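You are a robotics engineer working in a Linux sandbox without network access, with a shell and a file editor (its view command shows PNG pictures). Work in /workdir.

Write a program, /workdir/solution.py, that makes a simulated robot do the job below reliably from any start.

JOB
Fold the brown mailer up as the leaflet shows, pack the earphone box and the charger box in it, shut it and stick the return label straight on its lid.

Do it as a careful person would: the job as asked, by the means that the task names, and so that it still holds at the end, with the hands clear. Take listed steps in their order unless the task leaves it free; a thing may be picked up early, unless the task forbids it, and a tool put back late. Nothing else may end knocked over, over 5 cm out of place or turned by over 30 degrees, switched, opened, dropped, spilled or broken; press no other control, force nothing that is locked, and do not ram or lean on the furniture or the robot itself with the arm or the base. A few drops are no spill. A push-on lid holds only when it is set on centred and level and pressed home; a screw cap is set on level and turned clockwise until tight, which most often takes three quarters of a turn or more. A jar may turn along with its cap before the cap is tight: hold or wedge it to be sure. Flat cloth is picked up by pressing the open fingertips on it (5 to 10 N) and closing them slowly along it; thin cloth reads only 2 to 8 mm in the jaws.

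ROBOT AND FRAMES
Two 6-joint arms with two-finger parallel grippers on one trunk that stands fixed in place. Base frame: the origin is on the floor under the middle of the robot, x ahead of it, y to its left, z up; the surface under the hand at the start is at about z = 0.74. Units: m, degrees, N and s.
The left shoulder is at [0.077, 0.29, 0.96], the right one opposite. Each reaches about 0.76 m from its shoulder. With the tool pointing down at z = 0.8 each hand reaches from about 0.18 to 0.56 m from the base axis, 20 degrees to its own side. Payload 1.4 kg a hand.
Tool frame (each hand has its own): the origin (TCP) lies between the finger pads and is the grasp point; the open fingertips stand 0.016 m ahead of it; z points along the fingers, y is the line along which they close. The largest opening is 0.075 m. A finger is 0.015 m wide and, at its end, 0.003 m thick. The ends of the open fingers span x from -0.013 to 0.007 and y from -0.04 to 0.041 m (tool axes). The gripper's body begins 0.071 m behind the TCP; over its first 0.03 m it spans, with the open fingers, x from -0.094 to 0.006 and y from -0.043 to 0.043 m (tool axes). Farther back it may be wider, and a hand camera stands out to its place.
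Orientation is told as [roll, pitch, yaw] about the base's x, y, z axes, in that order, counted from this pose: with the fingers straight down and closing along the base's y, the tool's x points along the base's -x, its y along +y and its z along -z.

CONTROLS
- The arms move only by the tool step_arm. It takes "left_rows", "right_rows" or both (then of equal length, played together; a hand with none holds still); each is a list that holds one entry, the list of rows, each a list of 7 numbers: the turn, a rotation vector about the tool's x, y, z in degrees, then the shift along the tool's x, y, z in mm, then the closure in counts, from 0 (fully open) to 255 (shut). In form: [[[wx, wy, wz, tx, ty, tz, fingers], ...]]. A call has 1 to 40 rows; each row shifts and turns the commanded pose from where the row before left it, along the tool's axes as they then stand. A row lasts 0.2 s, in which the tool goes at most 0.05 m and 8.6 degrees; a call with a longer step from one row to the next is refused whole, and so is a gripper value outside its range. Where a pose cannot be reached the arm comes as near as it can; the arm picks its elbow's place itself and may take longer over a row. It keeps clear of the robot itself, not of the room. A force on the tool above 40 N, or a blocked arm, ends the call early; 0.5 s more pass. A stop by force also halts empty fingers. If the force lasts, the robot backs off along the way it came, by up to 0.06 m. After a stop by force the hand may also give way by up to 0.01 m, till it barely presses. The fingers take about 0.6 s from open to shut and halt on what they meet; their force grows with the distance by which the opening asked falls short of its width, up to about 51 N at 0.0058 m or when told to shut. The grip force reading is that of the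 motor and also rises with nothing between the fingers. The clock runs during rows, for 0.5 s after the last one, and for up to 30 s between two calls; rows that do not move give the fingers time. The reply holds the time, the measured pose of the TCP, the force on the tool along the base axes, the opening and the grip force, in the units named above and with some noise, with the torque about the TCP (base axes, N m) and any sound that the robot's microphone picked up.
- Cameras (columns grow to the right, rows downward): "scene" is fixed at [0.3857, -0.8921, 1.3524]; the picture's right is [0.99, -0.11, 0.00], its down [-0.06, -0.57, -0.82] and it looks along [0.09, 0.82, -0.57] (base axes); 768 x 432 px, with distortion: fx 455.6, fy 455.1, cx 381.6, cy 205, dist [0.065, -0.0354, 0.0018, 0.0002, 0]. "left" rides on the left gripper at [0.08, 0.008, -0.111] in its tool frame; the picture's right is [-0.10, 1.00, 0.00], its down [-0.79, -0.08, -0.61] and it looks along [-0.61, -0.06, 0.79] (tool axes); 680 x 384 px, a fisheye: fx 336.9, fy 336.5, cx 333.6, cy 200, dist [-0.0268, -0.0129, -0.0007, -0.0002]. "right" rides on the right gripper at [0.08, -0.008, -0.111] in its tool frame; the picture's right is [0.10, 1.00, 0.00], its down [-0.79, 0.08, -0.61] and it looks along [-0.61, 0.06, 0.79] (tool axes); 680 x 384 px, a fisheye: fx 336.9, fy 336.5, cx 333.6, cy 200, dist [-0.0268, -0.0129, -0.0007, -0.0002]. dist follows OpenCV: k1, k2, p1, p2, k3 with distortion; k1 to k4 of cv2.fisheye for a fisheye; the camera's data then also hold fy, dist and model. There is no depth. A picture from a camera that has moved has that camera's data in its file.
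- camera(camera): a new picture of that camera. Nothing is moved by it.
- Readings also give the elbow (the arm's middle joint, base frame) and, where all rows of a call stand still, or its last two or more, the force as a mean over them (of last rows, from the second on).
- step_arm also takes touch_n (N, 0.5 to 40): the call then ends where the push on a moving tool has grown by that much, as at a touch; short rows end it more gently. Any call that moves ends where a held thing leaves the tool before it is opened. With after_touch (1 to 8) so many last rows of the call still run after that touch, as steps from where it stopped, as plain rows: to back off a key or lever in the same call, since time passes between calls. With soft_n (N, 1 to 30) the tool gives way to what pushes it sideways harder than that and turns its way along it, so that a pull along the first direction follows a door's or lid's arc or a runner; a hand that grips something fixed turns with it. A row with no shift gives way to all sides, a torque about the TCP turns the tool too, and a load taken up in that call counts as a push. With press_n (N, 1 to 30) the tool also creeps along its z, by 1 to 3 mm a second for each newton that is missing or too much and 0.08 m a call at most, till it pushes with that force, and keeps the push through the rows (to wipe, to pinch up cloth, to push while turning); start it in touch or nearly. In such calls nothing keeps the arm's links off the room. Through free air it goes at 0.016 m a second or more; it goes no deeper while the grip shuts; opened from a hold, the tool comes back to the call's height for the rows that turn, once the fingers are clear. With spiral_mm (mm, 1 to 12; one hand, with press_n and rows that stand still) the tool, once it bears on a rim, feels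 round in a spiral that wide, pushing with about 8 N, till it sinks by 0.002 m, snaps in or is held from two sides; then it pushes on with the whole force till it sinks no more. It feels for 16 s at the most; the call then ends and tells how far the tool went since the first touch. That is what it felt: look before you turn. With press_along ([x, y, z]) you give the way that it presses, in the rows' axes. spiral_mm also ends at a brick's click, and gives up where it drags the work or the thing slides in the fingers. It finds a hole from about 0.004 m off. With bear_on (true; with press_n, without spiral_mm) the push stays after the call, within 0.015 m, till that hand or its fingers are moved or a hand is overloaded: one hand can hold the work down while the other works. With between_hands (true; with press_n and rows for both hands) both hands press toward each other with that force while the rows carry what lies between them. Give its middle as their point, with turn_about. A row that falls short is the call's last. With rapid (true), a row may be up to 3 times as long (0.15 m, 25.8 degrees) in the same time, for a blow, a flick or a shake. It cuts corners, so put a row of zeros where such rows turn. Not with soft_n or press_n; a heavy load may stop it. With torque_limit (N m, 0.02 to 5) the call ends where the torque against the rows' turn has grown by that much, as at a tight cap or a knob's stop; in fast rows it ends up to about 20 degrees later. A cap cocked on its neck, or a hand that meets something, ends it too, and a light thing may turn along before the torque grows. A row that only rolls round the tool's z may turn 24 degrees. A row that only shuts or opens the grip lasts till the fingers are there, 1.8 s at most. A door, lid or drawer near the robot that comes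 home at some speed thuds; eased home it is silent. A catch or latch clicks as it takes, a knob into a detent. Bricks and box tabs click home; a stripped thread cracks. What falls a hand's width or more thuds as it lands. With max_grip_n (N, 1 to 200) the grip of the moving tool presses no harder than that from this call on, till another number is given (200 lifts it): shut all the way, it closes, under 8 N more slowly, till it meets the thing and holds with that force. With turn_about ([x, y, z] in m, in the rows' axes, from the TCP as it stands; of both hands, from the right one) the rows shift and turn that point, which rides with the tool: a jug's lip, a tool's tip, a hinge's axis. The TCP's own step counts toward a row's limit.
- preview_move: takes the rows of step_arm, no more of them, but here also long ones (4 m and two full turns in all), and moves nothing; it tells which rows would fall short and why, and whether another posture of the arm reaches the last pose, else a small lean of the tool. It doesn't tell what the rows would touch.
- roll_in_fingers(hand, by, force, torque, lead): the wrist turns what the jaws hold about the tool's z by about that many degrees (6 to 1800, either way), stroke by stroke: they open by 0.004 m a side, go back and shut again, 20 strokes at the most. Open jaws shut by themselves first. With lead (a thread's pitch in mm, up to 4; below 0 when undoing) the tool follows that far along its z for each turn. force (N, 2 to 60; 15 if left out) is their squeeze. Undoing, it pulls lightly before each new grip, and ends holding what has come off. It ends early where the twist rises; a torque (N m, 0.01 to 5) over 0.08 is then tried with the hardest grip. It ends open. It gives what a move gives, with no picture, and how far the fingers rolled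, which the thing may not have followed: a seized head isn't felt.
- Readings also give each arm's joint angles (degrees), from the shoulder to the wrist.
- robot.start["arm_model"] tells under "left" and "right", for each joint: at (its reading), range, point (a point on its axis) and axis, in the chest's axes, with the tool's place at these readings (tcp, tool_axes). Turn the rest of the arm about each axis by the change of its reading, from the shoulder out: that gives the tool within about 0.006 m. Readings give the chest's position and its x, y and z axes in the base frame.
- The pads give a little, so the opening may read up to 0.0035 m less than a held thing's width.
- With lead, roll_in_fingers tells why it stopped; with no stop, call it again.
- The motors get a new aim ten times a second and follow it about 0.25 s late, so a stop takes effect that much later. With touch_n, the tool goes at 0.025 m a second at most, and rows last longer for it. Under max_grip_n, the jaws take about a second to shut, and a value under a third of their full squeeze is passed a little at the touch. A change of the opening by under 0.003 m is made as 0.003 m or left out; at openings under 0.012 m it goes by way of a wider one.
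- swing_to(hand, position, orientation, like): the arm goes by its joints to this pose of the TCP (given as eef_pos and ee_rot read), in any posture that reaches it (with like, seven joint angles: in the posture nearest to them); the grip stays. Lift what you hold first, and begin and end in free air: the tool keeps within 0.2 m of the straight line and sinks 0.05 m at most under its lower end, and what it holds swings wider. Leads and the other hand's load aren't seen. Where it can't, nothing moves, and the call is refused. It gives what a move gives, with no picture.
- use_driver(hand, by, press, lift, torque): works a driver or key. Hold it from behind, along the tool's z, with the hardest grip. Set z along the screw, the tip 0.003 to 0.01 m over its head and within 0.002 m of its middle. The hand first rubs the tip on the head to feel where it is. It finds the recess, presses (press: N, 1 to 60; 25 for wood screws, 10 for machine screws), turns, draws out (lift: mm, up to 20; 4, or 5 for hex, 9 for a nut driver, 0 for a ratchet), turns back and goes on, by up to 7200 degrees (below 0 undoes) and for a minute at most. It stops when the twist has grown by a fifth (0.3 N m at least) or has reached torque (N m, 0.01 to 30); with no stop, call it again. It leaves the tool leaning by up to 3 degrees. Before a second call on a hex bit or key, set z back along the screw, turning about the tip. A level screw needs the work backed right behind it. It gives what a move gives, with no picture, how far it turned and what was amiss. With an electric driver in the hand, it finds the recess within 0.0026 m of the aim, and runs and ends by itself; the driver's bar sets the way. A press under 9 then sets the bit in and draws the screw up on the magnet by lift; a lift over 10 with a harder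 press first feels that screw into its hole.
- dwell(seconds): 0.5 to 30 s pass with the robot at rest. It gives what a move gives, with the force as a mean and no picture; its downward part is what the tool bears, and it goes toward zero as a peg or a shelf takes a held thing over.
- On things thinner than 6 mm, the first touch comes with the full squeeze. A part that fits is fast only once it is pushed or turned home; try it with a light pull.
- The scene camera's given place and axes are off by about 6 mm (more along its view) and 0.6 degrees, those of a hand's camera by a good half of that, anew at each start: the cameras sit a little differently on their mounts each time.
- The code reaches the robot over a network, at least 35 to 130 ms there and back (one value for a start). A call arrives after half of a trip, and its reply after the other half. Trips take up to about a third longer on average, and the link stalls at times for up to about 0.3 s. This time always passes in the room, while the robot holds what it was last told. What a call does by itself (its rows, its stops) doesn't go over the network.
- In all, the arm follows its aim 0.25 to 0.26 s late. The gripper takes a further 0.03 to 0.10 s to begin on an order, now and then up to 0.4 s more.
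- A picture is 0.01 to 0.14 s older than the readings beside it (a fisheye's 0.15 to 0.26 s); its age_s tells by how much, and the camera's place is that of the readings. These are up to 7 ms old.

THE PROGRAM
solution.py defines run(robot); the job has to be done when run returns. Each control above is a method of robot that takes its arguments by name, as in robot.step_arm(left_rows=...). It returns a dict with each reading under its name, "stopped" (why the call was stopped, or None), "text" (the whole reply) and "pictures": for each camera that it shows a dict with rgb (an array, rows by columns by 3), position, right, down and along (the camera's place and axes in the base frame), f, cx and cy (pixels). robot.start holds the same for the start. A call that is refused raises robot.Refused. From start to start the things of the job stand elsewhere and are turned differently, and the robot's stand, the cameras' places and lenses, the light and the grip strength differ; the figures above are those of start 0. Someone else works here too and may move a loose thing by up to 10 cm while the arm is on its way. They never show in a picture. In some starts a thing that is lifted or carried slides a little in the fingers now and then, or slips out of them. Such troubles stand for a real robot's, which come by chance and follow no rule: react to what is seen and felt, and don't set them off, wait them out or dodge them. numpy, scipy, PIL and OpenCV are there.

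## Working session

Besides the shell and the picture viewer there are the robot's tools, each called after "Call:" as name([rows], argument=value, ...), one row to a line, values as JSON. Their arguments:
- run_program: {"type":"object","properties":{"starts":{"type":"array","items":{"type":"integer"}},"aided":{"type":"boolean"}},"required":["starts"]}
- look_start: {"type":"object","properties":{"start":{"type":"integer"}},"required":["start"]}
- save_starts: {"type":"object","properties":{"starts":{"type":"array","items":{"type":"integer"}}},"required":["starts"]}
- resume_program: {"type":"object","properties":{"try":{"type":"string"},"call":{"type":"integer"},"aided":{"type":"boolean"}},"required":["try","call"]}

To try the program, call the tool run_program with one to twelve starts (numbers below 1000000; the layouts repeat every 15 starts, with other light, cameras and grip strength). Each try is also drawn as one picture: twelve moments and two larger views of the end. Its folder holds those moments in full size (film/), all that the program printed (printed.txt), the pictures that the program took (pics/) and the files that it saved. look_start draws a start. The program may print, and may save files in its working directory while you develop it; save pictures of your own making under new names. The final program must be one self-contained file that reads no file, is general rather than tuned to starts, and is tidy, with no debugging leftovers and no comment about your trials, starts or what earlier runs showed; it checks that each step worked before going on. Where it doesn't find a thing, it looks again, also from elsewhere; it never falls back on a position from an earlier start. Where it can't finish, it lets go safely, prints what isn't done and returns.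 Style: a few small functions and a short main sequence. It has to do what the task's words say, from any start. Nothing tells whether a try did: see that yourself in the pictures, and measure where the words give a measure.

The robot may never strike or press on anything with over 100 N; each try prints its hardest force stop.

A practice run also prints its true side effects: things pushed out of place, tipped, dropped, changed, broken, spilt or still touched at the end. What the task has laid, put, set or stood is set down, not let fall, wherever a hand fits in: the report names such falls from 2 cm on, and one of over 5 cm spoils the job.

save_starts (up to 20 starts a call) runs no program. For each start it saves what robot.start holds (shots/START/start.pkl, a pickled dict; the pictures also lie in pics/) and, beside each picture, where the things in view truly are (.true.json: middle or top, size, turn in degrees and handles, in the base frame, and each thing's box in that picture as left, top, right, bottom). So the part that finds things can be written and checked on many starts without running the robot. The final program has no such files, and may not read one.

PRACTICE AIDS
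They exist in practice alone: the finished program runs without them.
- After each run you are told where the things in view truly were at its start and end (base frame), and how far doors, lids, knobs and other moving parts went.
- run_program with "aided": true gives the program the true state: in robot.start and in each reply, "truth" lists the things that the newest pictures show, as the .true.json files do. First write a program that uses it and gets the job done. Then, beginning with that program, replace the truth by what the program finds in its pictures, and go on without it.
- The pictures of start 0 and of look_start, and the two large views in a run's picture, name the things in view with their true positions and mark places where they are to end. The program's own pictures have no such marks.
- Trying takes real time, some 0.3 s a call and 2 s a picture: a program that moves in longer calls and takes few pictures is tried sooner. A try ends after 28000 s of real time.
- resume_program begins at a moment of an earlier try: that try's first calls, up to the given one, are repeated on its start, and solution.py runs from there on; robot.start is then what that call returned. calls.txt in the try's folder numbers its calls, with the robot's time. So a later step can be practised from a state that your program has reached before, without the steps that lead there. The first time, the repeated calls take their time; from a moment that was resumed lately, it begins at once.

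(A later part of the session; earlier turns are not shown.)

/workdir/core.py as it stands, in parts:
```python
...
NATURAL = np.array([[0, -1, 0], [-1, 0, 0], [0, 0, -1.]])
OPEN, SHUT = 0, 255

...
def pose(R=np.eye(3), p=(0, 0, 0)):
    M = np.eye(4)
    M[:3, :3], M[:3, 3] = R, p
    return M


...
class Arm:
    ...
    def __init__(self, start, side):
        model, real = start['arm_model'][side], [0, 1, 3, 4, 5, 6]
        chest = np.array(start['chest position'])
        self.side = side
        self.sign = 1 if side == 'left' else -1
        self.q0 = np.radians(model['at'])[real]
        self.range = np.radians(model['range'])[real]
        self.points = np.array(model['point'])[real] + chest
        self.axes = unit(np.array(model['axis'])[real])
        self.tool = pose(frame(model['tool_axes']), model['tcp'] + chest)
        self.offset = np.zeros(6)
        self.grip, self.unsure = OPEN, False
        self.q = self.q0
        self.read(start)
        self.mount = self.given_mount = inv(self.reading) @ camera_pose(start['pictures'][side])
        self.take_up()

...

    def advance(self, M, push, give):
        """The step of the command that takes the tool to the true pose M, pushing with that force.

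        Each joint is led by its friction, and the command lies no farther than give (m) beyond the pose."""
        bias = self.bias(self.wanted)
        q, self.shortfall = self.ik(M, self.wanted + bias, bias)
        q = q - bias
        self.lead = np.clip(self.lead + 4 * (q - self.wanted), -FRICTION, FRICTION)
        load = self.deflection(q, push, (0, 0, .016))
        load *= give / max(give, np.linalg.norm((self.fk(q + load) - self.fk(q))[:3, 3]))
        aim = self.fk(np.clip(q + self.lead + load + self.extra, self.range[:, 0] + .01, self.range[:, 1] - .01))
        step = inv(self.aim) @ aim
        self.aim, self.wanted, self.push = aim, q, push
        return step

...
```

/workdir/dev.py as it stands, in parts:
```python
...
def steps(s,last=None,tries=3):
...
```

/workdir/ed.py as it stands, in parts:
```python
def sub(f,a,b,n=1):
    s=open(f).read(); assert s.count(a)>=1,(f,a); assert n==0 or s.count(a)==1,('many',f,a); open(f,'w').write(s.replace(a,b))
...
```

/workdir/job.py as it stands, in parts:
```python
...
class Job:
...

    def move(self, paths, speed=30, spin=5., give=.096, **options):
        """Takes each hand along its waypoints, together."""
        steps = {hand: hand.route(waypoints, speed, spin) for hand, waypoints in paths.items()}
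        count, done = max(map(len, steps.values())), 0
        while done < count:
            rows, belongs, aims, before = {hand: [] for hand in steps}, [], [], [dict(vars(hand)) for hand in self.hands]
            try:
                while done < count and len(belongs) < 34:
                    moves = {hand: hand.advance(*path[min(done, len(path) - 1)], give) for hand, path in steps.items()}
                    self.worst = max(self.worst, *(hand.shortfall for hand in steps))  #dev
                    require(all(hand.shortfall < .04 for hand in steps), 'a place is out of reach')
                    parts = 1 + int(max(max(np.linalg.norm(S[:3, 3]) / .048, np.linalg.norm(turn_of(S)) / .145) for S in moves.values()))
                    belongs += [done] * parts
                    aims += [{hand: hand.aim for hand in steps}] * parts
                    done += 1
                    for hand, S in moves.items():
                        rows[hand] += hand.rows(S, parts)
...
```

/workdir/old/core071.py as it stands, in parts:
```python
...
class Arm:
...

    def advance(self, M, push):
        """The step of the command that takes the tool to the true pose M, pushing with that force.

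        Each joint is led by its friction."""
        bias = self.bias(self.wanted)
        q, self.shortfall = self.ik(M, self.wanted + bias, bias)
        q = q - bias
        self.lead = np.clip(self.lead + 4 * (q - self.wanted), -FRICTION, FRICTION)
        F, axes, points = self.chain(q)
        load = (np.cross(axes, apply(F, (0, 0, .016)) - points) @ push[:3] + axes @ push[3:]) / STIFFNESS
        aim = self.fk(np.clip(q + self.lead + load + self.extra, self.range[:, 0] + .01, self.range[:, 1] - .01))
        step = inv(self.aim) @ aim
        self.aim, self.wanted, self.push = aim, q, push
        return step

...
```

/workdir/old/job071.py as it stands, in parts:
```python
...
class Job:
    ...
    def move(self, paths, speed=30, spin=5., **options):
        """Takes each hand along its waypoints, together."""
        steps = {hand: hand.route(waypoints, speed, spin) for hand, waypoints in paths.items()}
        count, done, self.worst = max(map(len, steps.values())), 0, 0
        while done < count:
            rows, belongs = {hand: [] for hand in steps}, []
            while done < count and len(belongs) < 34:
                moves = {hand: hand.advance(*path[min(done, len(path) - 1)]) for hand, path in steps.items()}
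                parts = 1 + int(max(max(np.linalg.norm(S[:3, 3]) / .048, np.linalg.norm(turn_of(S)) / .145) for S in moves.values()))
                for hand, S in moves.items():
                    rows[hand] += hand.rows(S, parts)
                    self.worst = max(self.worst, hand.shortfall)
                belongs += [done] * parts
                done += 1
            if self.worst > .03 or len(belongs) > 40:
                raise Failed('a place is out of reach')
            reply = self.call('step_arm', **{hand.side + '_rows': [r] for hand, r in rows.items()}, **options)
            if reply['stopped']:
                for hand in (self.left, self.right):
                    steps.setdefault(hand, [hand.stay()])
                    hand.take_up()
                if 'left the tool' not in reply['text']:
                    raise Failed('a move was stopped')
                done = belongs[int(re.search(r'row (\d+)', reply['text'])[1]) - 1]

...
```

```bash
cd /workdir; cat plan.py
```

```text
from job import *

# ---------------------------------------------------------------- getting to know the table
SIGHTS = [(70, -20, 170, 0, 20, 10), (150, 0, 110, 0, 0, 35), (130, 130, 120, 0, 25, 30), (110, 60, 110, 90, 0, 0), (10, -10, 110, -20, 25, 0),
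          (90, 40, 170, 90, 60, 0), (130, 20, 110, 0, 10, -20), (50, -30, 110, 90, 20, 25), (120, 0, 130, 45, 10, 0),
          (90, -30, 110, -35, 30, 25), (130, 0, 120, 70, 40, 0), (40, 0, 120, 20, 35, 20), (180, -20, 110, -10, 5, 0)]
OVERVIEWS = [('right', 250, 400, 210, 0, 15), ('right', 330, 380, 220, 90, 10), ('left', 300, 380, 230, 90, 10), ('left', 120, 400, 200, 0, 15),
             ('left', 0, 460, 190, -25, 30), ('left', 200, 480, 190, 0, 25), ('left', 120, 290, 230, 0, 0), ('left', 220, 300, 180, 60, 0)]
EDGES = {'near': (180, (.08, .33), [0]), 'left': (90, (.2, .55), [0]), 'right': (-90, (.22, .55), [0]), 'leaflet': (0, (.1, .45), range(-21, 22, 3))}
SURE = {'earphone box': .6, 'charger box': .55, 'label': .48}


def fit_arms(job, sightings):
    """Fits the arms' joint offsets, their cameras' mounts and the blank's place to the sightings."""
    mounts = [pose(p=hand.shift) @ hand.given_mount for hand in job.hands]

    def miss(x):
        box, out = nudge(job.box, (x[24], x[25], 0, 0, 0, x[26])), []
        for hand, q, seen in sightings:
            i = job.hands.index(hand)
            E = inv(box @ seen) @ hand.fk(q + x[12 * i:12 * i + 6]) @ nudge(mounts[i], x[12 * i + 6:12 * i + 12])
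            out += [*(apply(E, (0, 0, .15)) - (0, 0, .15)) / MM, *np.degrees(turn_of(E)) * 3]
        return np.r_[out, x / np.r_[([.04] * 6 + [.0005] * 3 + [.005] * 3) * 2, .01, .01, .02]]

    fit = least_squares(miss, np.r_[job.left.offset, FREE, job.right.offset, np.zeros(9)], loss='soft_l1', f_scale=2, x_scale=.01, ftol=1e-3)
    for i, hand in enumerate(job.hands):
        hand.offset, hand.mount = fit.x[12 * i:12 * i + 6], nudge(mounts[i], fit.x[12 * i + 6:12 * i + 12])
    job.place(nudge(job.box, (fit.x[24], fit.x[25], 0, 0, 0, fit.x[26])))
    return np.abs(fit.fun[:-27].reshape(-1, 6)).max(1)


def calibrate(job):
    """Finds the flat blank, and learns from many views of it where the hands and their cameras truly are."""
    found = [find_mailer(job.picture('scene'), {})]
    job.move({hand: [hand.home()] for hand in job.hands}, **FAST)
    for name in ('scene', 'right', 'left'):
        if max(score for score, _ in found) < .7:
            found.append(find_mailer(job.picture(name), {}))
    score, box = max(found, key=lambda f: f[0])
    require(score > .3, 'the blank is not to be seen')
    job.place(box)
    sightings, (x, y, _) = [], apply(box, (0, .05, 0))
    for hand, span in ((job.right, (-.24, -.1)), (job.left, (-.1, -.04))):
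        pictures, middle = [], on_table(np.clip(x - .05, .37, .41), np.clip(y, *span), -90)
        for waypoint in [w for w in (hand.at(*sight, box=middle) for sight in SIGHTS) if hand.room(w[0]) > 0][:9]:
            job.go(hand, waypoint, **FAST)
            picture, first = job.view(hand), not any(h is hand for h, *_ in sightings)
            blank = find_mailer(picture, {}, job.box)[1] if first else job.box
            seen, _, _, count, share = track(picture, inv(blank) @ picture['pose'], {}, {}, (20, 4), (1, 1), (40, 30, 30, 20, 12, 8, 5, 4, 4))
            pictures.append(picture)
            if count > 80 and share > .5:
                sightings.append((hand, hand.q + hand.bias(hand.q) - hand.offset, seen))
                if first:
                    fit_arms(job, sightings)
        hand.shift = mount_shift(pictures, hand)
        job.go(hand, hand.home(), **FAST)
        job.note('sights', hand.side, len(pictures), sum(h is hand for h, *_ in sightings), hand.shift / MM)  #dev
        require(sum(h is hand for h, *_ in sightings) >= 4, 'the blank was seen too seldom')
    misses = fit_arms(job, sightings)
    job.note('calibrated', misses, job.box[:2, 3] / MM, heading(job.box), job.where(), *(np.degrees(h.offset) for h in job.hands))  #dev
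    require(np.sort(misses)[-2] < 7, 'the views of the blank disagree')


def survey(job):
    """Finds the small boxes, the label, the leaflet's foot and the table's edges."""
    pictures, best, site = [], {}, job.site
    for side, *view in OVERVIEWS:
        hand = getattr(job, side)
        job.move({h: [hand.at(*view, box=on_table(0, 0, -90)) if h is hand else h.home()] for h in job.hands}, **FAST)
        pictures.append(job.view(hand))
        if side == 'left':
            for name in SURE:
                best[name] = max(best.get(name, (0, None)), find(pictures[-1], name), key=lambda f: f[0])
        if len(pictures) >= 4 and all(best[name][0] > SURE[name] + .1 for name in SURE):
            break
    job.go(hand, hand.home(), **FAST)
    for name, (score, place) in best.items():
        require(score > SURE[name], f'the {name} is not to be seen')
        site.things[name] = place
    pictures.append(job.picture('scene'))
    for name, (outward, span, turns) in EDGES.items():
        edge = find_edge(pictures[:-1], outward, span, turns)
        edge = find_edge(pictures, outward, span, turns) if edge is None else edge
        site.edges[name] = on_table(.47, -.1, outward) @ pose(p=(np.mean(span), 0, 0)) if edge is None else edge
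        job.note(name, '%.2f' % find_edge.top, site.edges[name][:2, 3] / MM, heading(site.edges[name]))  #dev
    job.note('things', [(n, '%.2f' % s, p[:2, 3] / MM, round(heading(p))) for n, (s, p) in best.items()])  #dev


# ---------------------------------------------------------------- choosing where to work

def lack(margins, wanted):
    """The cost of keeping less than the wanted margin, by the smallest along the last axis."""
    return np.maximum(wanted - margins.min(-1), 0) ** 2


def spread(poses, points):
    """The points, carried by each of the poses."""
    return points @ poses[..., :3, :3].swapaxes(-1, -2) + poses[..., None, :3, 3]


def swept(work):
    """The points, in the mailer's frame, through which the hands pass low down in this work."""
    points = []
    for hand, waypoints in work:
        poses = [inv(hand.box) @ M for M, _ in waypoints]
        points += [apply(blend(A, B, t), hand_points()) for A, B in zip(poses, poses[1:] + poses[-1:]) for t in (0, .5)]
    points = np.concatenate(points)
    return points[np.unique(np.floor(points / .02), axis=0, return_index=True)[1]]


def best_pose(job, work, outline, bearing, liked, boxes=()):
    """The pose of the mailer that suits this work best; and by how much (mm) its present pose falls short of that."""
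    def local(hand, M, push):
        M, B = liked @ inv(hand.box) @ M, (liked @ inv(hand.box))[:3, :3]
        return inv(liked) @ (hand.bent(M, np.r_[B @ push[:3], B @ push[3:]]) if push.any() else M)

    tools = [(hand, np.array([local(hand, *waypoint) for waypoint in waypoints])) for hand, waypoints in work]
    points = swept(work)
    points = points[(points[:, 2] < .15) & (np.hypot(*points[:, :2].T) > .06)]

    def cost(poses):
        room = np.concatenate([hand.room(poses[:, None] @ M) for hand, M in tools], 1)
        clear, support = job.site.clearance(spread(poses, points), boxes), job.site.support(spread(poses, bearing))
        free = job.site.clearance(spread(poses, outline), boxes)
        best_pose.parts = room, clear.min(1), support.min(1), free.min(1)  #dev
        return lack(room, 14) + 2 * lack(clear, 18) + 6 * lack(free, 8) + 2 * lack(support, 14)

    options = []
    for yaw in range(-135, -59, 5):
        poses = np.array([on_table(x, y, yaw) for x in np.arange(.32, .47, .01) for y in np.arange(-.32, .03, .02)])
        costs = cost(poses) + (((poses - liked)[:, :2, 3] / .02) ** 2).sum(1) + ((yaw - heading(liked)) / 5) ** 2
        options.append((costs.min(), poses[costs.argmin()]))
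    best = min(options, key=lambda option: option[0])[1]
    present, least = np.sqrt(cost(np.array([job.box, best])))
    job.note('best pose', best[:2, 3] / MM, round(heading(best)), 'cost %.0f now %.0f' % (least, present), 'room %.0f @%d clear %.0f support %.0f free %.0f' % (best_pose.parts[0][1].min(), best_pose.parts[0][1].argmin(), *(p[1] for p in best_pose.parts[1:])))  #dev
    return best, present - least


def slide_path(job, target):
    """Poses that take the flat blank to the target, clear of the feeder and the leaflet and without tipping off the table."""
    middle = np.array([0, .05, 0])
    start, end, turning = apply(job.box, middle), apply(target, middle), wrap(heading(target) - heading(job.box))
    options = []
    for turning in {turning, turning - 360 * np.sign(turning) * (abs(turning) > 150)}:
        for bulge in [(x, y, 0) for x in np.arange(-.12, .13, .02) for y in np.arange(-.16, .09, .02)]:
            t = np.linspace(0, 1, 25)
            places = start + np.outer(t, end - start) + np.outer(np.sin(np.pi * t), bulge)
            path = np.array([pose(rz(heading(job.box) + turning * k), p) @ pose(p=-middle) for k, p in zip(t, places)])
            points = spread(path, RIM[::6])
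            cost = lack(job.site.clearance(points), 22) + lack(points[..., 0] / MM, 130) + lack(job.site.support(places[:, None]), 80)
            cost += lack(job.site.clearance(points, BOXES), 22) / 10
            options.append((cost.mean() + np.linalg.norm(bulge) / MM / 4 + abs(turning) / 10, path))
    return min(options, key=lambda option: option[0])[1]


def slide_spots(job, poses, spots):
    """The two spots at which the hands can best press on the mailer while it goes through these poses."""
    clouds, costs = {}, {}
    for hand in job.hands:
        places = spread(poses, spots).swapaxes(0, 1)
        tools = np.array([[hand.over(p, 3)[0] for p in path] for path in places])
        clouds[hand] = spread(tools, hand_points(0))
        costs[hand] = lack(hand.room(tools), 14) + lack(job.site.support(places), 25) + lack(job.site.clearance(clouds[hand]).min(-1), 15)

    def cost(pair):
        a, b = clouds[job.left][pair[0]], clouds[job.right][pair[1]]
        gaps = np.linalg.norm(a[:, :, None] - b[:, None], axis=-1).ravel() / MM
        apart = (a[:, 0, 1] - b[:, 0, 1]) / MM
        return costs[job.left][pair[0]] + costs[job.right][pair[1]] + lack(gaps, 75) + lack(apart, 260) / 100

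    pair = min(np.ndindex(len(spots), len(spots)), key=cost)
    job.note('spots', spots[list(pair), :2].ravel() / MM, 'cost %.0f' % cost(pair) ** .5)  #dev
    return dict(zip(job.hands, spots[list(pair)]))


def slide(job, path, spots, force=7):
    """Presses a fingertip of each hand on the card and slides the mailer along the path, stroke by stroke."""
    def distance(A, B):
        return np.linalg.norm(apply(A, spots) - apply(B, spots), axis=1).max() / MM

    for hand in job.hands:
        hand.grip = SHUT
    for _ in range(12):
        if distance(job.box, path[-1]) < 12:
            return
        ahead = path[np.argmin([distance(job.box, P) for P in path]):]
        goal = [P for i, P in enumerate(ahead) if i == 0 or distance(job.box, P) < 170 and abs(wrap(heading(P) - heading(job.box))) < 38][-1]
        chosen = slide_spots(job, np.array([blend(job.box, goal, t) for t in (0, .5, 1)]), spots)
        job.move({h: [h.lifted(110), h.over(apply(job.box, chosen[h]), 110)] for h in job.hands}, max_grip_n=200, **FAST)
        job.move({h: [h.over(apply(job.box, chosen[h]), z, (0, 0, -f)) for z, f in ((25, 0), (14, 0), (8, 0), (3, 1), (3, 4), (3, force))]
                  for h in job.hands}, speed=35, spin=7)
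        for _ in range(3):
            start = job.box
            held = {h: apply(inv(start) @ h.goal, (.0065, 0, .016)) for h in job.hands}
            tracks = {h: [apply(blend(start, goal, t), held[h]) for t in np.linspace(0, 1, 7)] for h in job.hands}
            job.move({h: [h.over(b, 3, .55 * force * unit(b - a + 1e-9) - (0, 0, force)) for a, b in zip(tracks[h], tracks[h][1:])]
                      + [h.over(tracks[h][-1], 3, (0, 0, -force))] for h in job.hands}, speed=15)
            job.place(blend(start, goal, .85))
            job.note('stroke to', goal[:2, 3] / MM, round(heading(goal)))  #dev
            seen = job.look(job.right, **WIDE) or job.look(job.left, **WIDE)
            if not seen or distance(goal, path[-1]) > 1 or not 7 < distance(job.box, goal) < 40:
                break
        job.move({h: [h.shifted(0, 0, 0), h.shifted(0, 0, 110)] for h in job.hands})
        require(seen or job.look(job.right, **WIDE), 'the mailer was lost from sight')
    raise Failed('the mailer does not slide')


# ---------------------------------------------------------------- the small boxes
PACKING = (0, 25)
GRASPS = [(yaw, pitch) for yaw in (0, 180) for pitch in (-15, 0, 12, 25, 38)]
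HARD = 220
STANDING = ((-97, -60, -99), (97, 60, 72)), ((-140, 49, 70), (140, 64, 240))


def on_box(hand, place, grasp, z, down=0, x=0, y=0):
    """The waypoint of a grip on a small box's long sides; the grasp is the tool's yaw and pitch."""
    yaw, pitch = grasp
    back = 26 if grasp == PACKING else 14 * np.cos(np.radians(yaw))
    return hand.at(x, y - back, z + .22 * max(0, -pitch), yaw, pitch, push=(0, 0, -down), box=place)


def others(job, name):
    return [other for other in BOXES if other != name and other not in job.done]


def hand_cost(job, name, tools, points, wanted=8, mailer=None):
    """How badly each row of the left hand's poses suits its reach and the things about, with the mailer among them once it stands."""
    mailer, points = job.box if job.angles else mailer, spread(tools, points).reshape(len(tools), -1, 3)
    clear = job.site.clearance(points, others(job, name))
    if mailer is not None:
        clear = np.min([clear, *(outside(mailer, points, *block) for block in STANDING)], 0)
    return 2 * lack(job.left.room(tools), 8) + 3 * lack(clear, wanted)


def grasp_cost(job, name, places, grasp, mailer=None):
    """How badly this grasp suits a small box at each of these places."""
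    tools = places[:, None] @ np.array([on_box(job.left, np.eye(4), grasp, z)[0] for z in (3, 55, 110)])
    stopped = sum((np.abs(tools - M) < (.35, .35, .35, .07)).all((2, 3)).any(1) for M in job.stops)
    return hand_cost(job, name, tools, hand_points(BOXES[name][0] + 16), 8, mailer) + 150 * stopped


def travel(job, *waypoints, name=None, **options):
    """Takes the left hand to the first waypoint by the way that keeps best clear of all things, and then along the others."""
    hand, points, ways = job.left, hand_points(75), []
    if job.carried:
        name, place, grasp = job.carried
        points = np.r_[points, apply(inv(on_box(hand, place, grasp, 3)[0]) @ place, rectangle(*BOXES[name][:2]) * MM)]
    start, end = hand.goal, waypoints[0][0]
    for height in (95, 130, 170, 215):
        first, last = [raised((M, FREE), max(0, height - hand.tip(0, M)[2]))[0] for M in (start, end)]
        for aside in [(x, y, 0) for x in (0, -.06, -.12, .06) for y in (0, .07, .14)]:
            middle = pose(p=aside) @ blend(first, last, .5)
            for way in ([start, first, M, last, end] for M in (middle, hand.over(middle[:3, 3], hand.tip(0, middle)[2])[0])):
                tools = np.array([blend(A, B, t) for A, B in zip(way, way[1:]) for t in (.2, .4, .6, .8, 1)])
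                length = sum(np.linalg.norm((B - A)[:3] * (.1, .1, .1, 1)) for A, B in zip(way, way[1:]))
                ways.append((hand_cost(job, name, tools[:, None], points, 22).mean() + length / MM / 40, way[1:-1]))
    cost, way = min(ways, key=lambda option: option[0])
    job.note('travel cost %.0f (plain %.0f)' % (cost, ways[0][0]), *(hand.tip(0, M).round() for M in (start, way[1], end)))  #dev
    job.go(hand, *[(M, FREE) for M in way], *waypoints, **{**FAST, **options})


def place_cost(job, name, places, avoid):
    """How badly each of these places suits a small box that is to keep clear of these points."""
    rim = spread(places, np.array([(x, y, 0) for x in (-.5, 0, .5) for y in (-.5, -.17, .17, .5)]) * BOXES[name] * MM)
    gaps = cKDTree(np.r_[avoid, apply(job.box, job.outline())][:, :2]).query(rim[..., :2])[0] / MM
    return lack(gaps, 30) + 10 * (lack(gaps, 15) + lack(job.site.clearance(rim + (0, 0, .015), others(job, name)), 12) + lack(job.site.support(rim), 10))


def find_again(job, hand, name):
    """Finds a small box or the label near where it was, from where the hand is; tells how far (mm) it has moved."""
    was = job.site.things[name]
    score, place = find(job.view(hand), name, (was[:2, 3] - .18, was[:2, 3] + .18))
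    job.note('find', name, '%.2f' % score, place[:2, 3] / MM, round(heading(place)), job.whereis(name))  #dev
    if score < SURE[name]:
        return None
    if abs(wrap(heading(place) - heading(was))) > 90:
        place = place @ pose(rz(180))
    job.site.things[name] = place
    return np.linalg.norm(apply(place, rectangle(.05, .08)) - apply(was, rectangle(.05, .08)), axis=1).max() / MM


def search(job, name):
    """Looks for a small box or the label all over the table."""
    hand = job.left
    for _, *view in OVERVIEWS[2:]:
        waypoint = hand.at(*view, box=on_table(0, 0, -90))
        if hand_cost(job, name, waypoint[0][None, None], hand_points(75), 20)[0] < HARD:
            travel(job, waypoint, grip=OPEN)
            score, place = find(job.view(hand), name)
            if score > SURE[name] + .08:
                job.site.things[name] = place
                return
    raise Failed(f'the {name} is not to be seen')


def take_box(job, hand, name, grasp):
    """Picks a small box up; False if it is not where it was thought to be or is not held."""
    things, width = job.site.things, BOXES[name][0]
    travel(job, *[on_box(hand, things[name], grasp, z) for z in (110, 45)], name=name, grip=OPEN)
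    for _ in range(3):
        moved = find_again(job, hand, name)
        if moved is None:
            search(job, name)
        if moved is None or moved > 30 or moved > 8 and grasp_cost(job, name, things[name][None], grasp)[0] > 1.5 * HARD:
            return False
        if moved < 5 and hand.tip()[2] < 36:
            break
        job.go(hand, on_box(hand, things[name], grasp, 30))
    job.go(hand, *[on_box(hand, things[name], grasp, z) for z in (28, 28, 8, 3, 3)], grip=counts(width + 16), speed=15)
    job.go(hand, *[hand.stay()] * 3, grip=SHUT, max_grip_n=25)
    job.tell(hand, 'gripped')  #dev
    if abs(hand.opening / MM - width) < 5:
        job.carried = name, things[name], grasp
        return True
    job.go(hand, hand.stay(), raised(hand.stay(), 100), grip=OPEN)
    return False


def set_down(job, hand, name, at, floor=0):
    """Lowers a small box by the waypoints at(z, down), lets it go and rises."""
    job.go(hand, *[at(floor + z, down) for z, down in ((22, 0), (9, 0), (3, 1), (3, 3))], speed=18)
    held, job.carried = abs(hand.opening / MM - BOXES[name][0]) < 6, None
    job.tell(hand, 'set down')  #dev
    job.go(hand, *[at(floor + 3, 0)] * 2, grip=counts(BOXES[name][0] + 7), max_grip_n=200)
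    job.go(hand, at(floor + 28, 0), at(110, 0), speed=18)
    return held


def drag(job, name):
    """Drags a small box by a fingertip on its top to where it can be gripped."""
    def at(place, grasp, z, push=(0, 0, 0)):
        return hand.at(0, grasp[2], BOXES[name][2] + z, *grasp[:2], box=place)[0], np.r_[push, 0, 0, 0]

    def touch_cost(places, grasp):
        return hand_cost(job, name, places[:, None] @ np.array([at(np.eye(4), grasp, z)[0] for z in (0, 45, 90)]), hand_points(0), 12)

    hand, things = job.left, job.site.things
    grasp = min([(yaw, pitch, y) for yaw in range(0, 360, 30) for pitch in (0, 20, 38) for y in (0, -22, 22)],
                key=lambda grasp: touch_cost(things[name][None], grasp)[0] + abs(grasp[2]))
    shifts = np.array([pose(p=(x, y, 0)) for x in np.arange(-.12, .13, .02) for y in np.arange(-.12, .13, .02)])
    places, halfway = shifts @ things[name], (shifts + np.eye(4)) / 2 @ things[name]
    cost = np.min([grasp_cost(job, name, places, other) for other in GRASPS], 0) + np.linalg.norm(shifts[:, :2, 3], axis=1) / MM
    cost += sum(share * (place_cost(job, name, P, np.zeros((0, 3))) + touch_cost(P, grasp)) for share, P in ((1, places), (.25, halfway)))
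    shift = shifts[cost.argmin()]
    job.note('drag', name, grasp, shift[:2, 3] / MM, 'cost %.0f %.0f' % (touch_cost(things[name][None], grasp)[0] ** .5, cost.min() ** .5))  #dev
    travel(job, at(things[name], grasp, 90), at(things[name], grasp, 60), name=name, grip=OPEN, max_grip_n=200)
    if (find_again(job, hand, name) or 0) < 25:
        start, end, down = things[name], shift @ things[name], np.array([0, 0, -1.])
        job.go(hand, *[at(start, grasp, z, f * down) for z, f in ((60, 0), (40, 0), (22, 0), (10, 0), (0, 1), (0, 5))], grip=SHUT, speed=18)
        job.go(hand, at(end, grasp, 0, 2.5 * unit(shift[:3, 3] + 1e-9) + 5 * down), at(end, grasp, 0, 5 * down), at(end, grasp, 0), speed=12)
        things[name] = end
        job.go(hand, at(end, grasp, 30))
        job.go(hand, at(end, grasp, 80), grip=OPEN)
        find_again(job, hand, name)


def park(job, name, avoid, mailer=None):
    """Sets a small box down clear of these points, where the left hand can take it up for packing."""
    hand, things = job.left, job.site.things
    for _ in range(5):
        taking = {grasp: grasp_cost(job, name, things[name][None], grasp)[0] for grasp in GRASPS}
        if min(taking.values()) > HARD:
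            drag(job, name)
            continue
        places = np.array([on_table(x, y, yaw) for x in np.arange(.22, .62, .02) for y in np.arange(-.1, .36, .02) for yaw in range(-170, -9, 20)])
        cost = place_cost(job, name, places, avoid) + np.linalg.norm((places - things[name])[:, :3, 3], axis=1) / MM / 10
        places, cost = places[np.argsort(cost)[:400]], np.sort(cost)[:400]
        packing = np.min([grasp_cost(job, name, places @ pose(rz(yaw)), PACKING, mailer) for yaw in (0, 180)], 0)
        cost += packing if job.angles else np.minimum(packing, 400)
        places, cost = np.r_[places, places @ pose(rz(180))], np.r_[cost, cost]
        cost += 1e4 * (places[:, :2, 0] @ things[name][:2, 0] < -.3)
        totals = {grasp: cost + grasp_cost(job, name, places, grasp) + taking[grasp] + abs(grasp[1] - 12) / 5 for grasp in GRASPS if taking[grasp] <= HARD}
        grasp = min(totals, key=lambda grasp: totals[grasp].min())
        target = places[totals[grasp].argmin()]
        job.note('park', name, grasp, target[:2, 3] / MM, round(heading(target)), 'cost %.0f' % totals[grasp].min() ** .5)  #dev
        if take_box(job, hand, name, grasp):
            job.go(hand, on_box(hand, things[name], grasp, 15))
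            travel(job, on_box(hand, target, grasp, 95), speed=30)
            things[name] = target
            if set_down(job, hand, name, lambda z, down: on_box(hand, target, grasp, z, down)):
                return
            search(job, name)
    raise Failed(f'the {name} could not be moved')
```

```bash
cd /workdir; ls runs | tail -8; grep -n " l tip" runs/082_start243/trace.txt | sed -n 1,400p | awk '$1+0>0' | grep -E "^[0-9]+:(1[2-9][0-9]) " | cut -c1-220 | head -20; grep -n "NOTE" runs/082_start243/log.txt | cut -c1-250 | head
```

```text
081_start220
081_start221
081_start222
081_start238
082_start234
082_start236
082_start243
082_start247
100:121 172.3 step move l tip [171.9 -21.7 108.4] goal [173.1 -21.4 112.9] F [ 0.3 -2.2 -1. ] op 0.0 q [46. 49. 62. 40. 94.  0.]
102:122 174.8 step move l tip [188.8   1.  111.9] goal [190.  -0. 110.] F [ 0.7 -3.  -0.7] op 0.0 q [44. 50. 60. 38. 94.  0.]
104:123 177.0 step move l tip [188.4  -3.4   0.9] goal [190.   0.   3.] F [-0.6  0.3  8.1] op 0.0 q [44. 59. 70. 20. 94.  0.]
106:124 179.0 step move l tip [139.6 -60.8   2.7] goal [141.  -64.3   3. ] F [0.3 2.  5.8] op 0.0 q [51. 54. 78. 22. 94.  0.]
109:127 182.0 step move l tip [170.1 -45.7   3. ] goal [174.5 -45.8   3. ] F [-1.   1.2  5.4] op 0.0 q [53. 53. 80. 23. 93.  0.]
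112:130 184.8 step move l tip [185.3 -25.  110.5] goal [185.5 -23.2 112.9] F [-0.9 -0.2 -0.2] op 0.0 q [53. 44. 69. 44. 94.  0.]
114:131 186.8 step move l tip [204.1   0.3  89.8] goal [204.9   0.1  90. ] F [ 2.1 -3.   0.2] op 75.0 q [ 44.  42.  80.  34.  68. -46.]
115:132 187.6 step move l tip [204.1   0.4  90. ] goal [204.9   0.1  90. ] F [-0.1 -2.9  0.2] op 75.0 q [ 44.  42.  80.  34.  68. -46.]
116:134 191.7 step move l tip [209.3  -8.7  -3.7] goal [205.   0.   3.] F [ 1.8 -3.8 24.7] op 74.7 q [ 44.  51.  87.  21.  67. -47.]
129:149 212.7 step move l tip [207.7  -4.8  -0.8] goal [206.1   0.4   3. ] F [-0.9  0.8 14.9] op 75.0 q [ 44.  50.  88.  19.  67. -47.]
56:  NOTE 148 211.3 ['stopped in row 10 (right hand): the held thing left the tool; the commanded pose is now the measured one']
```

```bash
cd /workdir; cat model.py see.py; cat sm.sh mocks.sh
```

```text
from core import *

# ---------------------------------------------------------------- the mailer
# Its frame: X to the right, Y from the front wall to the lid, Z up from the table; lengths in mm.


def both_halves(half):
    return half + [(-x, y) for x, y in half[::-1] if x]


def make_panels():
    """Each panel of the flat blank: its parent, the way it extends, its crease's place, its outline.

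    The base and the back wall each turn against the table, as the blank may tip over onto its lid."""
    panels = {
        'base': (None, (0, -1), -56.5, both_halves([(93.3, -56.5), (93.3, 56.5)])),
        'front': ('base', (0, -1), 56.5, both_halves([(0, -112.5), (7, -115.5), (10, -123), (90, -123), (90, -56.5)])),
        'back': (None, (0, 1), 56.5, both_halves([(90, 56.5), (90, 123.5)])),
        'lid': ('back', (0, 1), 123.5, both_halves([(82.5, 123.5), (82.5, 233.5)])),
        'flap': ('lid', (0, 1), 233.5, both_halves([(77, 233.5), (77, 275), (74, 285), (67, 292), (57, 294.5)]))}
    ear = [(90, 59.5), (138, 59.5), (141, 62.5), (141, 105.5), (116, 120), (90, 120.5)]
    inner = [(167.1, 53.5), (230.5, 50.7), (230.5, 40), (233.5, 39), (233.5, 21), (230.5, 20)]
    for side, sign in (('right', 1), ('left', -1)):
        for name, parent, crease, outline in (
                ('front ear', 'front', 90, [(x, -y) for x, y in ear]),
                ('back ear', 'back', 90, ear),
                ('outer', 'base', 93.3, [(93.3, -58), (160.3, -57.7), (160.3, 57.7), (93.3, 58)]),
                ('top', side + ' outer', 160.3, [(160.3, -53.5), (167.1, -53.5), (167.1, 53.5), (160.3, 53.5)]),
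                ('inner', side + ' top', 167.1, inner + [(x, -y) for x, y in inner[::-1]]),
                ('wing', 'lid', 82.3, [(82.3, 127), (102, 133.3), (122, 150), (139, 173), (139, 206), (82.3, 226)])):
            panels[side + ' ' + name] = (parent, (sign, 0), crease, [(sign * x, y) for x, y in outline])
    return panels


def make_rim():
    """Points along all outlines: the panel's number, the point, and the outline's direction there."""
    owner, points, along = [], [], []
    for number, (*_, outline) in enumerate(PANELS.values()):
        for a, b in zip(np.array(outline), np.roll(outline, -1, 0)):
            count = int(np.ceil(np.linalg.norm(b - a) / 5))
            for t in (np.arange(count) + .5) / count:
                owner.append(number)
                points.append([*(a + (b - a) * t) * MM, 0])
                along.append([*unit(b - a), 0])
    return np.array(owner), np.array(points), np.array(along)


PANELS = make_panels()
OWNER, RIM, ALONG = make_rim()


def fold(angles):
    """Where each panel goes when the creases stand at these angles."""
    places = {}
    for name, (parent, way, crease, _) in PANELS.items():
        R = turn(np.radians(angles.get(name, 0)) * np.array([way[1], -way[0], 0]))
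        point = np.array([way[0] * crease * MM, way[1] * crease * MM, CARD / 2])
        places[name] = places.get(parent, np.eye(4)) @ pose(R, point - R @ point)
    return places


def carry(angles, owner, points):
    M = np.array(list(fold(angles).values()))[owner]
    return np.einsum('nij,nj->ni', M[:, :3, :3], points) + M[:, :3, 3]


def silhouette(picture, camera, angles):
    """The rim points that bound the mailer in the picture: owners, flat points, pixels and outward normals."""
    owner, points = np.r_[OWNER, OWNER], np.r_[RIM, RIM + (0, 0, CARD)]
    pixels = project(picture, camera, carry(angles, owner, points))
    ahead = project(picture, camera, carry(angles, owner, points + np.r_[ALONG, ALONG] * MM))
    normals = unit(ahead - pixels + 1e-9)[:, ::-1] * (1, -1)
    zoom = 2
    mask = np.zeros(np.array(picture['rgb'].shape[:2]) * zoom, np.uint8)
    for number in range(len(PANELS)):
        low, high = np.rint(pixels[owner == number] * zoom * 8).clip(-1e5, 1e5).astype(np.int32).reshape(2, -1, 2)
        for polygon in (low, high, (low + high) // 2):
            cv2.fillPoly(mask, [polygon], 1, shift=3)
        for a, b in zip(low, high):
            cv2.line(mask, a, b, 1, 1, shift=3)
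    mask = cv2.morphologyEx(mask, cv2.MORPH_CLOSE, np.ones((9, 9))).astype(np.float32)
    across = sample(mask, (pixels[:, None] + normals[:, None] * np.array([-4, -1.2, 1.2, 4])[:, None]) * zoom)
    normals *= np.where(across[:, :1] > across[:, 3:], 1, -1)
    keep = (np.minimum(across[:, :2].sum(1), across[:, 2:].sum(1)) < .3) & (np.abs(across[:, 0] - across[:, 3]) > .9)
    keep &= ((pixels - np.roll(pixels, len(RIM), 0)) * normals).sum(1) >= 0
    return owner[keep], points[keep], pixels[keep], normals[keep]


def brownness(rgb):
    return (rgb[..., 0] - rgb[..., 2]) / (rgb.sum(-1) + .15)


def card_edges(brown, bright, pixels, normals, reach):
    """How far along each normal the card ends, and whether such an end was found."""
    steps = np.arange(-reach - 3, reach + 3.01, .5)
    line = pixels[:, None] + normals[:, None] * steps[:, None]
    w, v = sample(brown, line), sample(bright, line)
    drop = np.nan_to_num(w[:, 4:-8] - w[:, 8:-4]) * (v[:, 12:] > .5 * v[:, :-12]) * (w[:, :-12] > .08) * (w[:, 12:] < .075)
    i, k = np.arange(len(pixels)), drop.argmax(1).clip(1, drop.shape[1] - 2)
    a, b, c = drop[i, k - 1], drop[i, k], drop[i, k + 1]
    return steps[6:-6][k] + .25 * (a - c) / np.minimum(a - 2 * b + c, -1e-6), (b > .04) & (b >= np.maximum(a, c))


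def track(picture, camera, angles, loose, sway, slide, reaches):
    """Fits the card's edges in the picture, given the camera's pose in the mailer's frame.

    The camera may be off by sway (mm, degrees), the mailer may have slid on the table by slide (mm, degrees)
    and the loose creases may be off by so many degrees. Gives the camera's pose, the mailer's slide,
    the creases' angles, and the number of edge points that fit."""
    rgb = cv2.GaussianBlur(picture['rgb'], (0, 0), .7)
    brown, bright = brownness(rgb), rgb.mean(2)
    spread = np.r_[[sway[0] * MM] * 3, [np.radians(sway[1])] * 3, [slide[0] * MM] * 2, np.radians([slide[1], *loose.values()])]
    x, count, share = np.zeros(len(spread)), 0, 0

    def state(x):
        slid = pose(turn((0, 0, x[8])), (x[6], x[7], 0))
        turned = {name: angles.get(name, 0) + np.degrees(a) for name, a in zip(loose, x[9:])}
        return inv(slid) @ nudge(camera, x[:6]), slid, {**angles, **turned}

    for reach in reaches:
        owner, points, pixels, normals = silhouette(picture, *state(x)[::2])
        if len(owner) < 20:
            break
        shift, found = card_edges(brown, bright, pixels, normals, reach)
        target = pixels + normals * shift[:, None]

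        def miss(x):
            C, _, A = state(x)
            return ((project(picture, C, carry(A, owner, points)) - target) * normals).sum(1)

        J = (np.array([miss(x + 1e-5 * e) for e in np.eye(len(x))]) - miss(x)).T / 1e-5
        prior = np.diag((max(1.5, reach / 2) / spread) ** 2)
        for _ in range(4):
            r = miss(x)
            weight = found / (1 + (r / max(.7, reach / 5)) ** 2)
            x = x - np.linalg.solve(J.T @ (J * weight[:, None]) + prior, J.T @ (weight * r) + prior @ x)
        count = int((found & (np.abs(miss(x)) < 1)).sum())
        share = count / max(1, np.isfinite(sample(brown, pixels[:, None])).sum())
        track.info = owner, pixels, normals, found, miss(x)
    track.share = share
    return (*state(x), count, share)
from model import *

# ---------------------------------------------------------------- finding things
BOXES = {'earphone box': (50, 88, 18), 'charger box': (46, 80, 20)}
LABEL = (60, 85, 75)
WORKPLACE = (.1, -.65), (.95, .5)


def from_above(picture, height, corners, cell):
    """The picture laid out on a level this many mm over the table: the cells' places and colours."""
    xs, ys = (np.arange(a, b, cell * MM) for a, b in zip(*corners))
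    grid = np.stack(np.meshgrid(xs, ys, [TABLE + height * MM], indexing='ij'), -1)[:, :, 0]
    pixels = project(picture, picture['pose'], grid.reshape(-1, 3)).reshape(len(xs), len(ys), 2)
    return grid, sample(picture['rgb'], pixels)


def table_colour(picture):
    """The colour in which this camera shows the bare table, the bluest of the large light surfaces."""
    rgb = cv2.GaussianBlur(picture['rgb'].astype(np.float32), (0, 0), 2)
    seen = from_above({**picture, 'rgb': rgb, 'pose': camera_pose(picture)}, 0, ((.34, -.38), (.64, .15)), 5)[1].reshape(-1, 3)
    seen = seen[np.isfinite(seen[:, 0])]
    seen = seen if len(seen) > 500 else rgb[::8, ::8].reshape(-1, 3)
    seen = seen[seen.sum(1) > .55 * np.percentile(seen.sum(1), 90)]
    seen = seen[np.abs(brownness(seen) - np.percentile(brownness(seen), 12)) < .03]
    return (np.median(seen / seen.sum(1, keepdims=True), 0) * np.percentile(seen.sum(1), 70)).astype(np.float32)


def likeness(name, rgb, cell):
    """How much each cell looks like the thing, from -1 to 1; 0 where nothing can be told."""
    def shaped(image, how, size):
        return cv2.morphologyEx(np.nan_to_num(image, nan=-1), how, np.ones((size // cell | 1,) * 2))

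    r, g, b = np.moveaxis(rgb / (rgb.sum(-1, keepdims=True) + .1), -1, 0)
    bright = rgb.mean(-1)
    if name == 'mailer':
        like = np.minimum(r - b - .08, .3 - r + b) * 30 * (bright > .3)
    elif name == 'label':
        like = shaped(np.minimum((bright - .65) * 4, (.12 - np.abs(r - b)) * 20), cv2.MORPH_CLOSE, 4)
        like *= shaped(bright, cv2.MORPH_OPEN, 28) < np.maximum(.6, .7 * shaped(bright, cv2.MORPH_CLOSE, 8))
    elif name == 'stuck label':
        like = shaped((.08 - np.abs(r - b)) * 25, cv2.MORPH_CLOSE, 6)
    else:
        like = np.minimum(g - r - .07, .12 - np.abs(g - b)) * 25 if name == 'earphone box' else np.minimum(r - b - .26, r - g - .16) * 25
        like = shaped(like, cv2.MORPH_CLOSE, 14)
    return np.where(np.isfinite(bright), like.clip(-1, 1), 0).astype(np.float32)


def match(grid, image, outlines, yaws, ring):
    """The score and the pose at which the outlines (mm, by yaw) hold the most of the image, and a ring round them the least."""
    cell, best = (grid[1, 0, 0] - grid[0, 0, 0]) / MM, (-1, None)
    for yaw in yaws:
        polygons = outlines(yaw)
        half = int((max(np.abs(p).max() for p in polygons) + ring) / cell) + 1
        inside = np.zeros((2 * half + 1,) * 2, np.uint8)
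        for p in polygons:
            cv2.fillPoly(inside, [np.rint((p[:, ::-1] / cell + half) * 16).astype(np.int32)], 1, shift=4)
        around = (cv2.distanceTransform(1 - inside, cv2.DIST_L2, 3) * cell <= ring) - inside
        stencil = np.float32(inside - 1. * around)
        fit = cv2.filter2D(image, -1, stencil / np.abs(stencil).sum(), borderType=cv2.BORDER_CONSTANT)
        if fit.max() > best[0]:
            best = fit.max(), pose(rz(yaw), (*grid.reshape(-1, 3)[fit.argmax(), :2], TABLE))
    return best


def rectangle(width, length, z=0):
    return np.array([(x * width / 2, y * length / 2, z) for x, y in ((1, 1), (1, -1), (-1, -1), (-1, 1))])


def cast(picture, place, points, height):
    """Where the camera sees points (mm, from this place on the table) on a level of this height."""
    eye = (picture['pose'] - place)[:3, 3] / MM
    return (eye + (points - eye) * (eye[2] - height) / np.maximum(eye[2] - points[:, 2:], .3 * eye[2]))[:, :2]


def find_mailer(picture, angles, near=None, turned=24):
    """The score and the pose of the mailer: anywhere, or turned about like this pose."""
    grid, rgb = from_above(picture, 0, ((0, -.75), (.95, .45)), 6)
    panels = [apply(M, np.pad(PANELS[name][3], ((0, 0), (0, 1))) * MM) / MM for name, M in fold(angles).items()]
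    yaws = range(0, 360, 4) if near is None else heading(near) + np.arange(-turned, turned + 1, 3)
    for _ in range(1 + bool(angles)):
        place = pose(p=(.4, -.15, TABLE)) if near is None else near
        score, near = match(grid, likeness('mailer', rgb, 6), lambda yaw: [cast(picture, place, p @ rz(yaw).T, 0) for p in panels], yaws, 25)
    return score, near


def find(picture, name, corners=WORKPLACE):
    """The score and the pose of a small box or of the label; its Y runs along the thing, away from the robot."""
    width, length, height = BOXES.get(name, LABEL)
    grid, rgb = from_above(picture, height, corners, 3)
    _, found = match(grid, likeness(name, rgb, 3), lambda yaw: [(rectangle(width, length) @ rz(yaw).T)[:, :2]], range(-180, 0, 9), 15)
    body = np.r_[rectangle(width, length, height), rectangle(width, length, 0 if name in BOXES else height)]

    def silhouette(yaw):
        return [cv2.convexHull(np.float32(cast(picture, found, body @ rz(yaw).T, height)))[:, 0]]

    grid, rgb = from_above(picture, height, (found[:2, 3] - .09, found[:2, 3] + .09), 1)
    return match(grid, likeness(name, rgb, 1), silhouette, heading(found) + np.arange(-10, 11), 12)


def find_edge(pictures, outward, span, turns):
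    """The frame, with X outward, of the nearest long straight line where the bare table ends; None if there is none."""
    found = []
    for yaw in outward + np.array(turns):
        F = pose(rz(yaw), (.47, -.1, 0))
        votes = 0
        for picture in pictures:
            grid, rgb = from_above({**picture, 'pose': inv(F) @ picture['pose']}, 0, ((span[0] - .02, -.25), (span[1], .25)), 3)
            rgb = cv2.blur(rgb, (3, 1))
            inner, outer = rgb[:-4], rgb[4:]
            bare = (np.abs(brownness(inner)) < .025) & (inner.mean(-1) > .55)
            darker = outer.mean(-1) < .75 * inner.mean(-1) if outward else False
            other = (brownness(outer) - brownness(inner) > .028) & (brownness(outer) < (.4 if outward == 90 else .09)) if outward in (0, 90) else False
            votes = votes + (bare & (darker | other))
        share = np.convolve(np.minimum(votes, 1).mean(1), np.ones(3) / 3, 'same')
        found += [(s, d, F @ pose(p=(d, 0, TABLE))) for s, d in zip(share, grid[2:-2, 0, 0])]
    top = max(s for s, *_ in found)
    first = min(d for s, d, _ in found if s >= .6 * top)
    find_edge.top = top  #dev
    return max((f for f in found if f[1] < first + .03), key=lambda f: f[0])[2] if top > .2 else None


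def outside(place, points, low, high):
    """How far (mm) the points are outside a block that spans from low to high in this frame."""
    local = apply(inv(place), points) / MM
    beyond = np.maximum(low - local, local - high)
    return np.linalg.norm(np.maximum(beyond, 0), axis=-1) + np.minimum(beyond.max(-1), 0)


class Site:
    """The table's edges and the things that stand on it."""

    def __init__(self):
        self.things, self.edges = {}, {}

    def support(self, points):
        """How far (mm) the points are from dropping off the table."""
        return np.min([-apply(inv(F), points)[..., 0] for name, F in self.edges.items() if name != 'leaflet'], 0) / MM

    def clearance(self, points, boxes=(), feeder=True, leaflet=True):
        """How far (mm) the points keep from the leaflet, the label feeder and these small boxes."""
        ahead, _, up = np.moveaxis(apply(inv(self.edges['leaflet']), points) / MM, -1, 0)
        gaps = [.45 * up - ahead] * leaflet
        if feeder:
            gaps += [outside(self.things['label'], points, *block) for block in (((-60, -19, -200), (60, 99, 75)), ((-38, -51, 12), (38, 0, 86)))]
        for name in boxes:
            width, length, height = BOXES[name]
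            gaps.append(outside(self.things[name], points, (-width / 2, -length / 2, -200), (width / 2, length / 2, height)))
        return np.min(gaps, 0)
# summary of a run's logs
for d in runs/$1_*; do echo "$d: $(grep -c . $d/log.txt) lines, last done: $(grep DONE $d/log.txt | tail -1 | cut -c9-70)"; grep "FAILED\|Traceback\|Error" $d/log.txt | cut -c1-170; done
sed 's#/tmp/mock#/tmp/mock2#g' mock.py > mock2.py
timeout 570 python3 mock.py $1 > /tmp/m1.txt 2>&1 &
timeout 570 python3 mock2.py $2 > /tmp/m2.txt 2>&1; wait; cp /tmp/mock2/log[0-9]*.txt /tmp/mock/; rm /tmp/mock2/log*; cat /tmp/m1.txt /tmp/m2.txt | cut -c1-330
```

```bash
cd /workdir; cp ops.py old/ops_2100.py; cp job.py old/job_2100.py; cp core.py old/core_2100.py; cat ed.py; cat > /tmp/e.py <<'EOF'
from ed import *
sub('core.py','''    def advance(self, M, push, give):''','''    def advance(self, M, push):''')
sub('core.py','''and the command lies no farther than give (m) beyond the pose."""''','''and the command lies no farther than the arm's give (m) beyond the pose."""''')
sub('core.py','''        load *= give / max(give, np.linalg.norm(''','''        load *= self.give / max(self.give, np.linalg.norm(''')
sub('core.py','''        self.grip, self.unsure = OPEN, False''','''        self.grip, self.give, self.unsure = OPEN, GIVE, False''')
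sub('core.py','''OPEN, SHUT = 0, 255''','''GIVE = .096
OPEN, SHUT = 0, 255''')
sub('job.py','spin=5., give=.096, **options','spin=5., give=GIVE, **options')
sub('job.py','''        count, done = max(map(len, steps.values())), 0
''','''        count, done = max(map(len, steps.values())), 0
        for hand in paths:
            hand.give = give
''')
sub('job.py','path[min(done, len(path) - 1)], give)','path[min(done, len(path) - 1)])')
EOF
PYTHONPATH=. python3 /tmp/e.py; grep -n "stick_label\|pinned\|stuck" runs/082_start2{34,36,47}/log.txt | cut -c1-250; grep "stick_label\|smooth_label" runs/082_start234/trace.txt | cut -c1-200
```

```text
def sub(f,a,b,n=1):
    s=open(f).read(); assert s.count(a)>=1,(f,a); assert n==0 or s.count(a)==1,('many',f,a); open(f,'w').write(s.replace(a,b))
def func(f,name,text):
    # replaces a whole top-level function
    import re
    s=open(f).read(); m=re.search(r'^def %s\(.*?(?=^\S|\Z)'%name,s[0:],re.S|re.M) 
    i=s.index('\ndef %s('%name)+1; m=re.search(r'\n\n+(?=\S)',s[i:]); j=i+m.start() if m else len(s.rstrip())
    open(f,'w').write(s[:i]+text.strip('\n')+s[j:])
runs/082_start234/log.txt:243:  ANG pinned 565 ([0.369, -0.058, 0.741], -90.0, 0) 
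runs/082_start234/log.txt:246:!! FAILED 566 a move was stopped ['stick_label:609', 'go:149', 'move:40', 'move:136']
runs/082_start234/log.txt:251:  ANG pinned 585  
runs/082_start234/log.txt:255:  596 stuck 0.95 [19.1 -2.5] 1.6 is [368. -76. 808.] yaw -91.0 tilt 2 z [0.806, 0.81] 
runs/082_start234/log.txt:262:  616 stuck 0.95 [18.  -1.8] 0.8 is [369. -76. 808.] yaw -91.0 tilt 2 z [0.806, 0.81] 
runs/082_start234/log.txt:264:  625 stuck 0.95 [18.1 -2.5] 1.4 is [369. -77. 808.] yaw -91.0 tilt 2 z [0.806, 0.81] 
runs/082_start236/log.txt:232:  ANG pinned 546 ([0.394, -0.095, 0.741], -105.0, 0) 
runs/082_start236/log.txt:235:!! FAILED 548 a move was stopped ['stick_label:609', 'go:149', 'move:40', 'move:136']
runs/082_start236/log.txt:240:  ANG pinned 567 ([0.397, -0.096, 0.741], -105.0, 0) Linner=98 Rinner=99
runs/082_start236/log.txt:244:  579 stuck 0.95 [24.  -0.7] 3.4 is [ 395. -119.  808.] yaw -105.0 tilt 2 z [0.806, 0.81] 
runs/082_start236/log.txt:251:  598 stuck 0.95 [23.8  0.1] 2.8 is [ 397. -120.  808.] yaw -104.0 tilt 2 z [0.806, 0.81] 
runs/082_start247/log.txt:226:  ANG pinned 530 ([0.408, -0.086, 0.741], -93.0, 0) flap=88 lid=92
runs/082_start247/log.txt:229:!! FAILED 531 a move was stopped ['stick_label:609', 'go:149', 'move:40', 'move:136']
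runs/082_start247/log.txt:234:  ANG pinned 550  
runs/082_start247/log.txt:239:  562 stuck 0.95 [23.9  1.9] 2.5 is [ 413. -110.  808.] yaw -94.0 tilt 2 z [0.806, 0.81] true [414. -87.] -94.0
runs/082_start247/log.txt:246:  581 stuck 0.95 [23.9  1.7] 2.0 is [ 417. -111.  808.] yaw -93.0 tilt 2 z [0.806, 0.81] 
runs/082_start247/log.txt:248:  589 stuck 0.95 [23.9  1.8] 2.3 is [ 417. -112.  808.] yaw -93.0 tilt 2 z [0.806, 0.811] 
```

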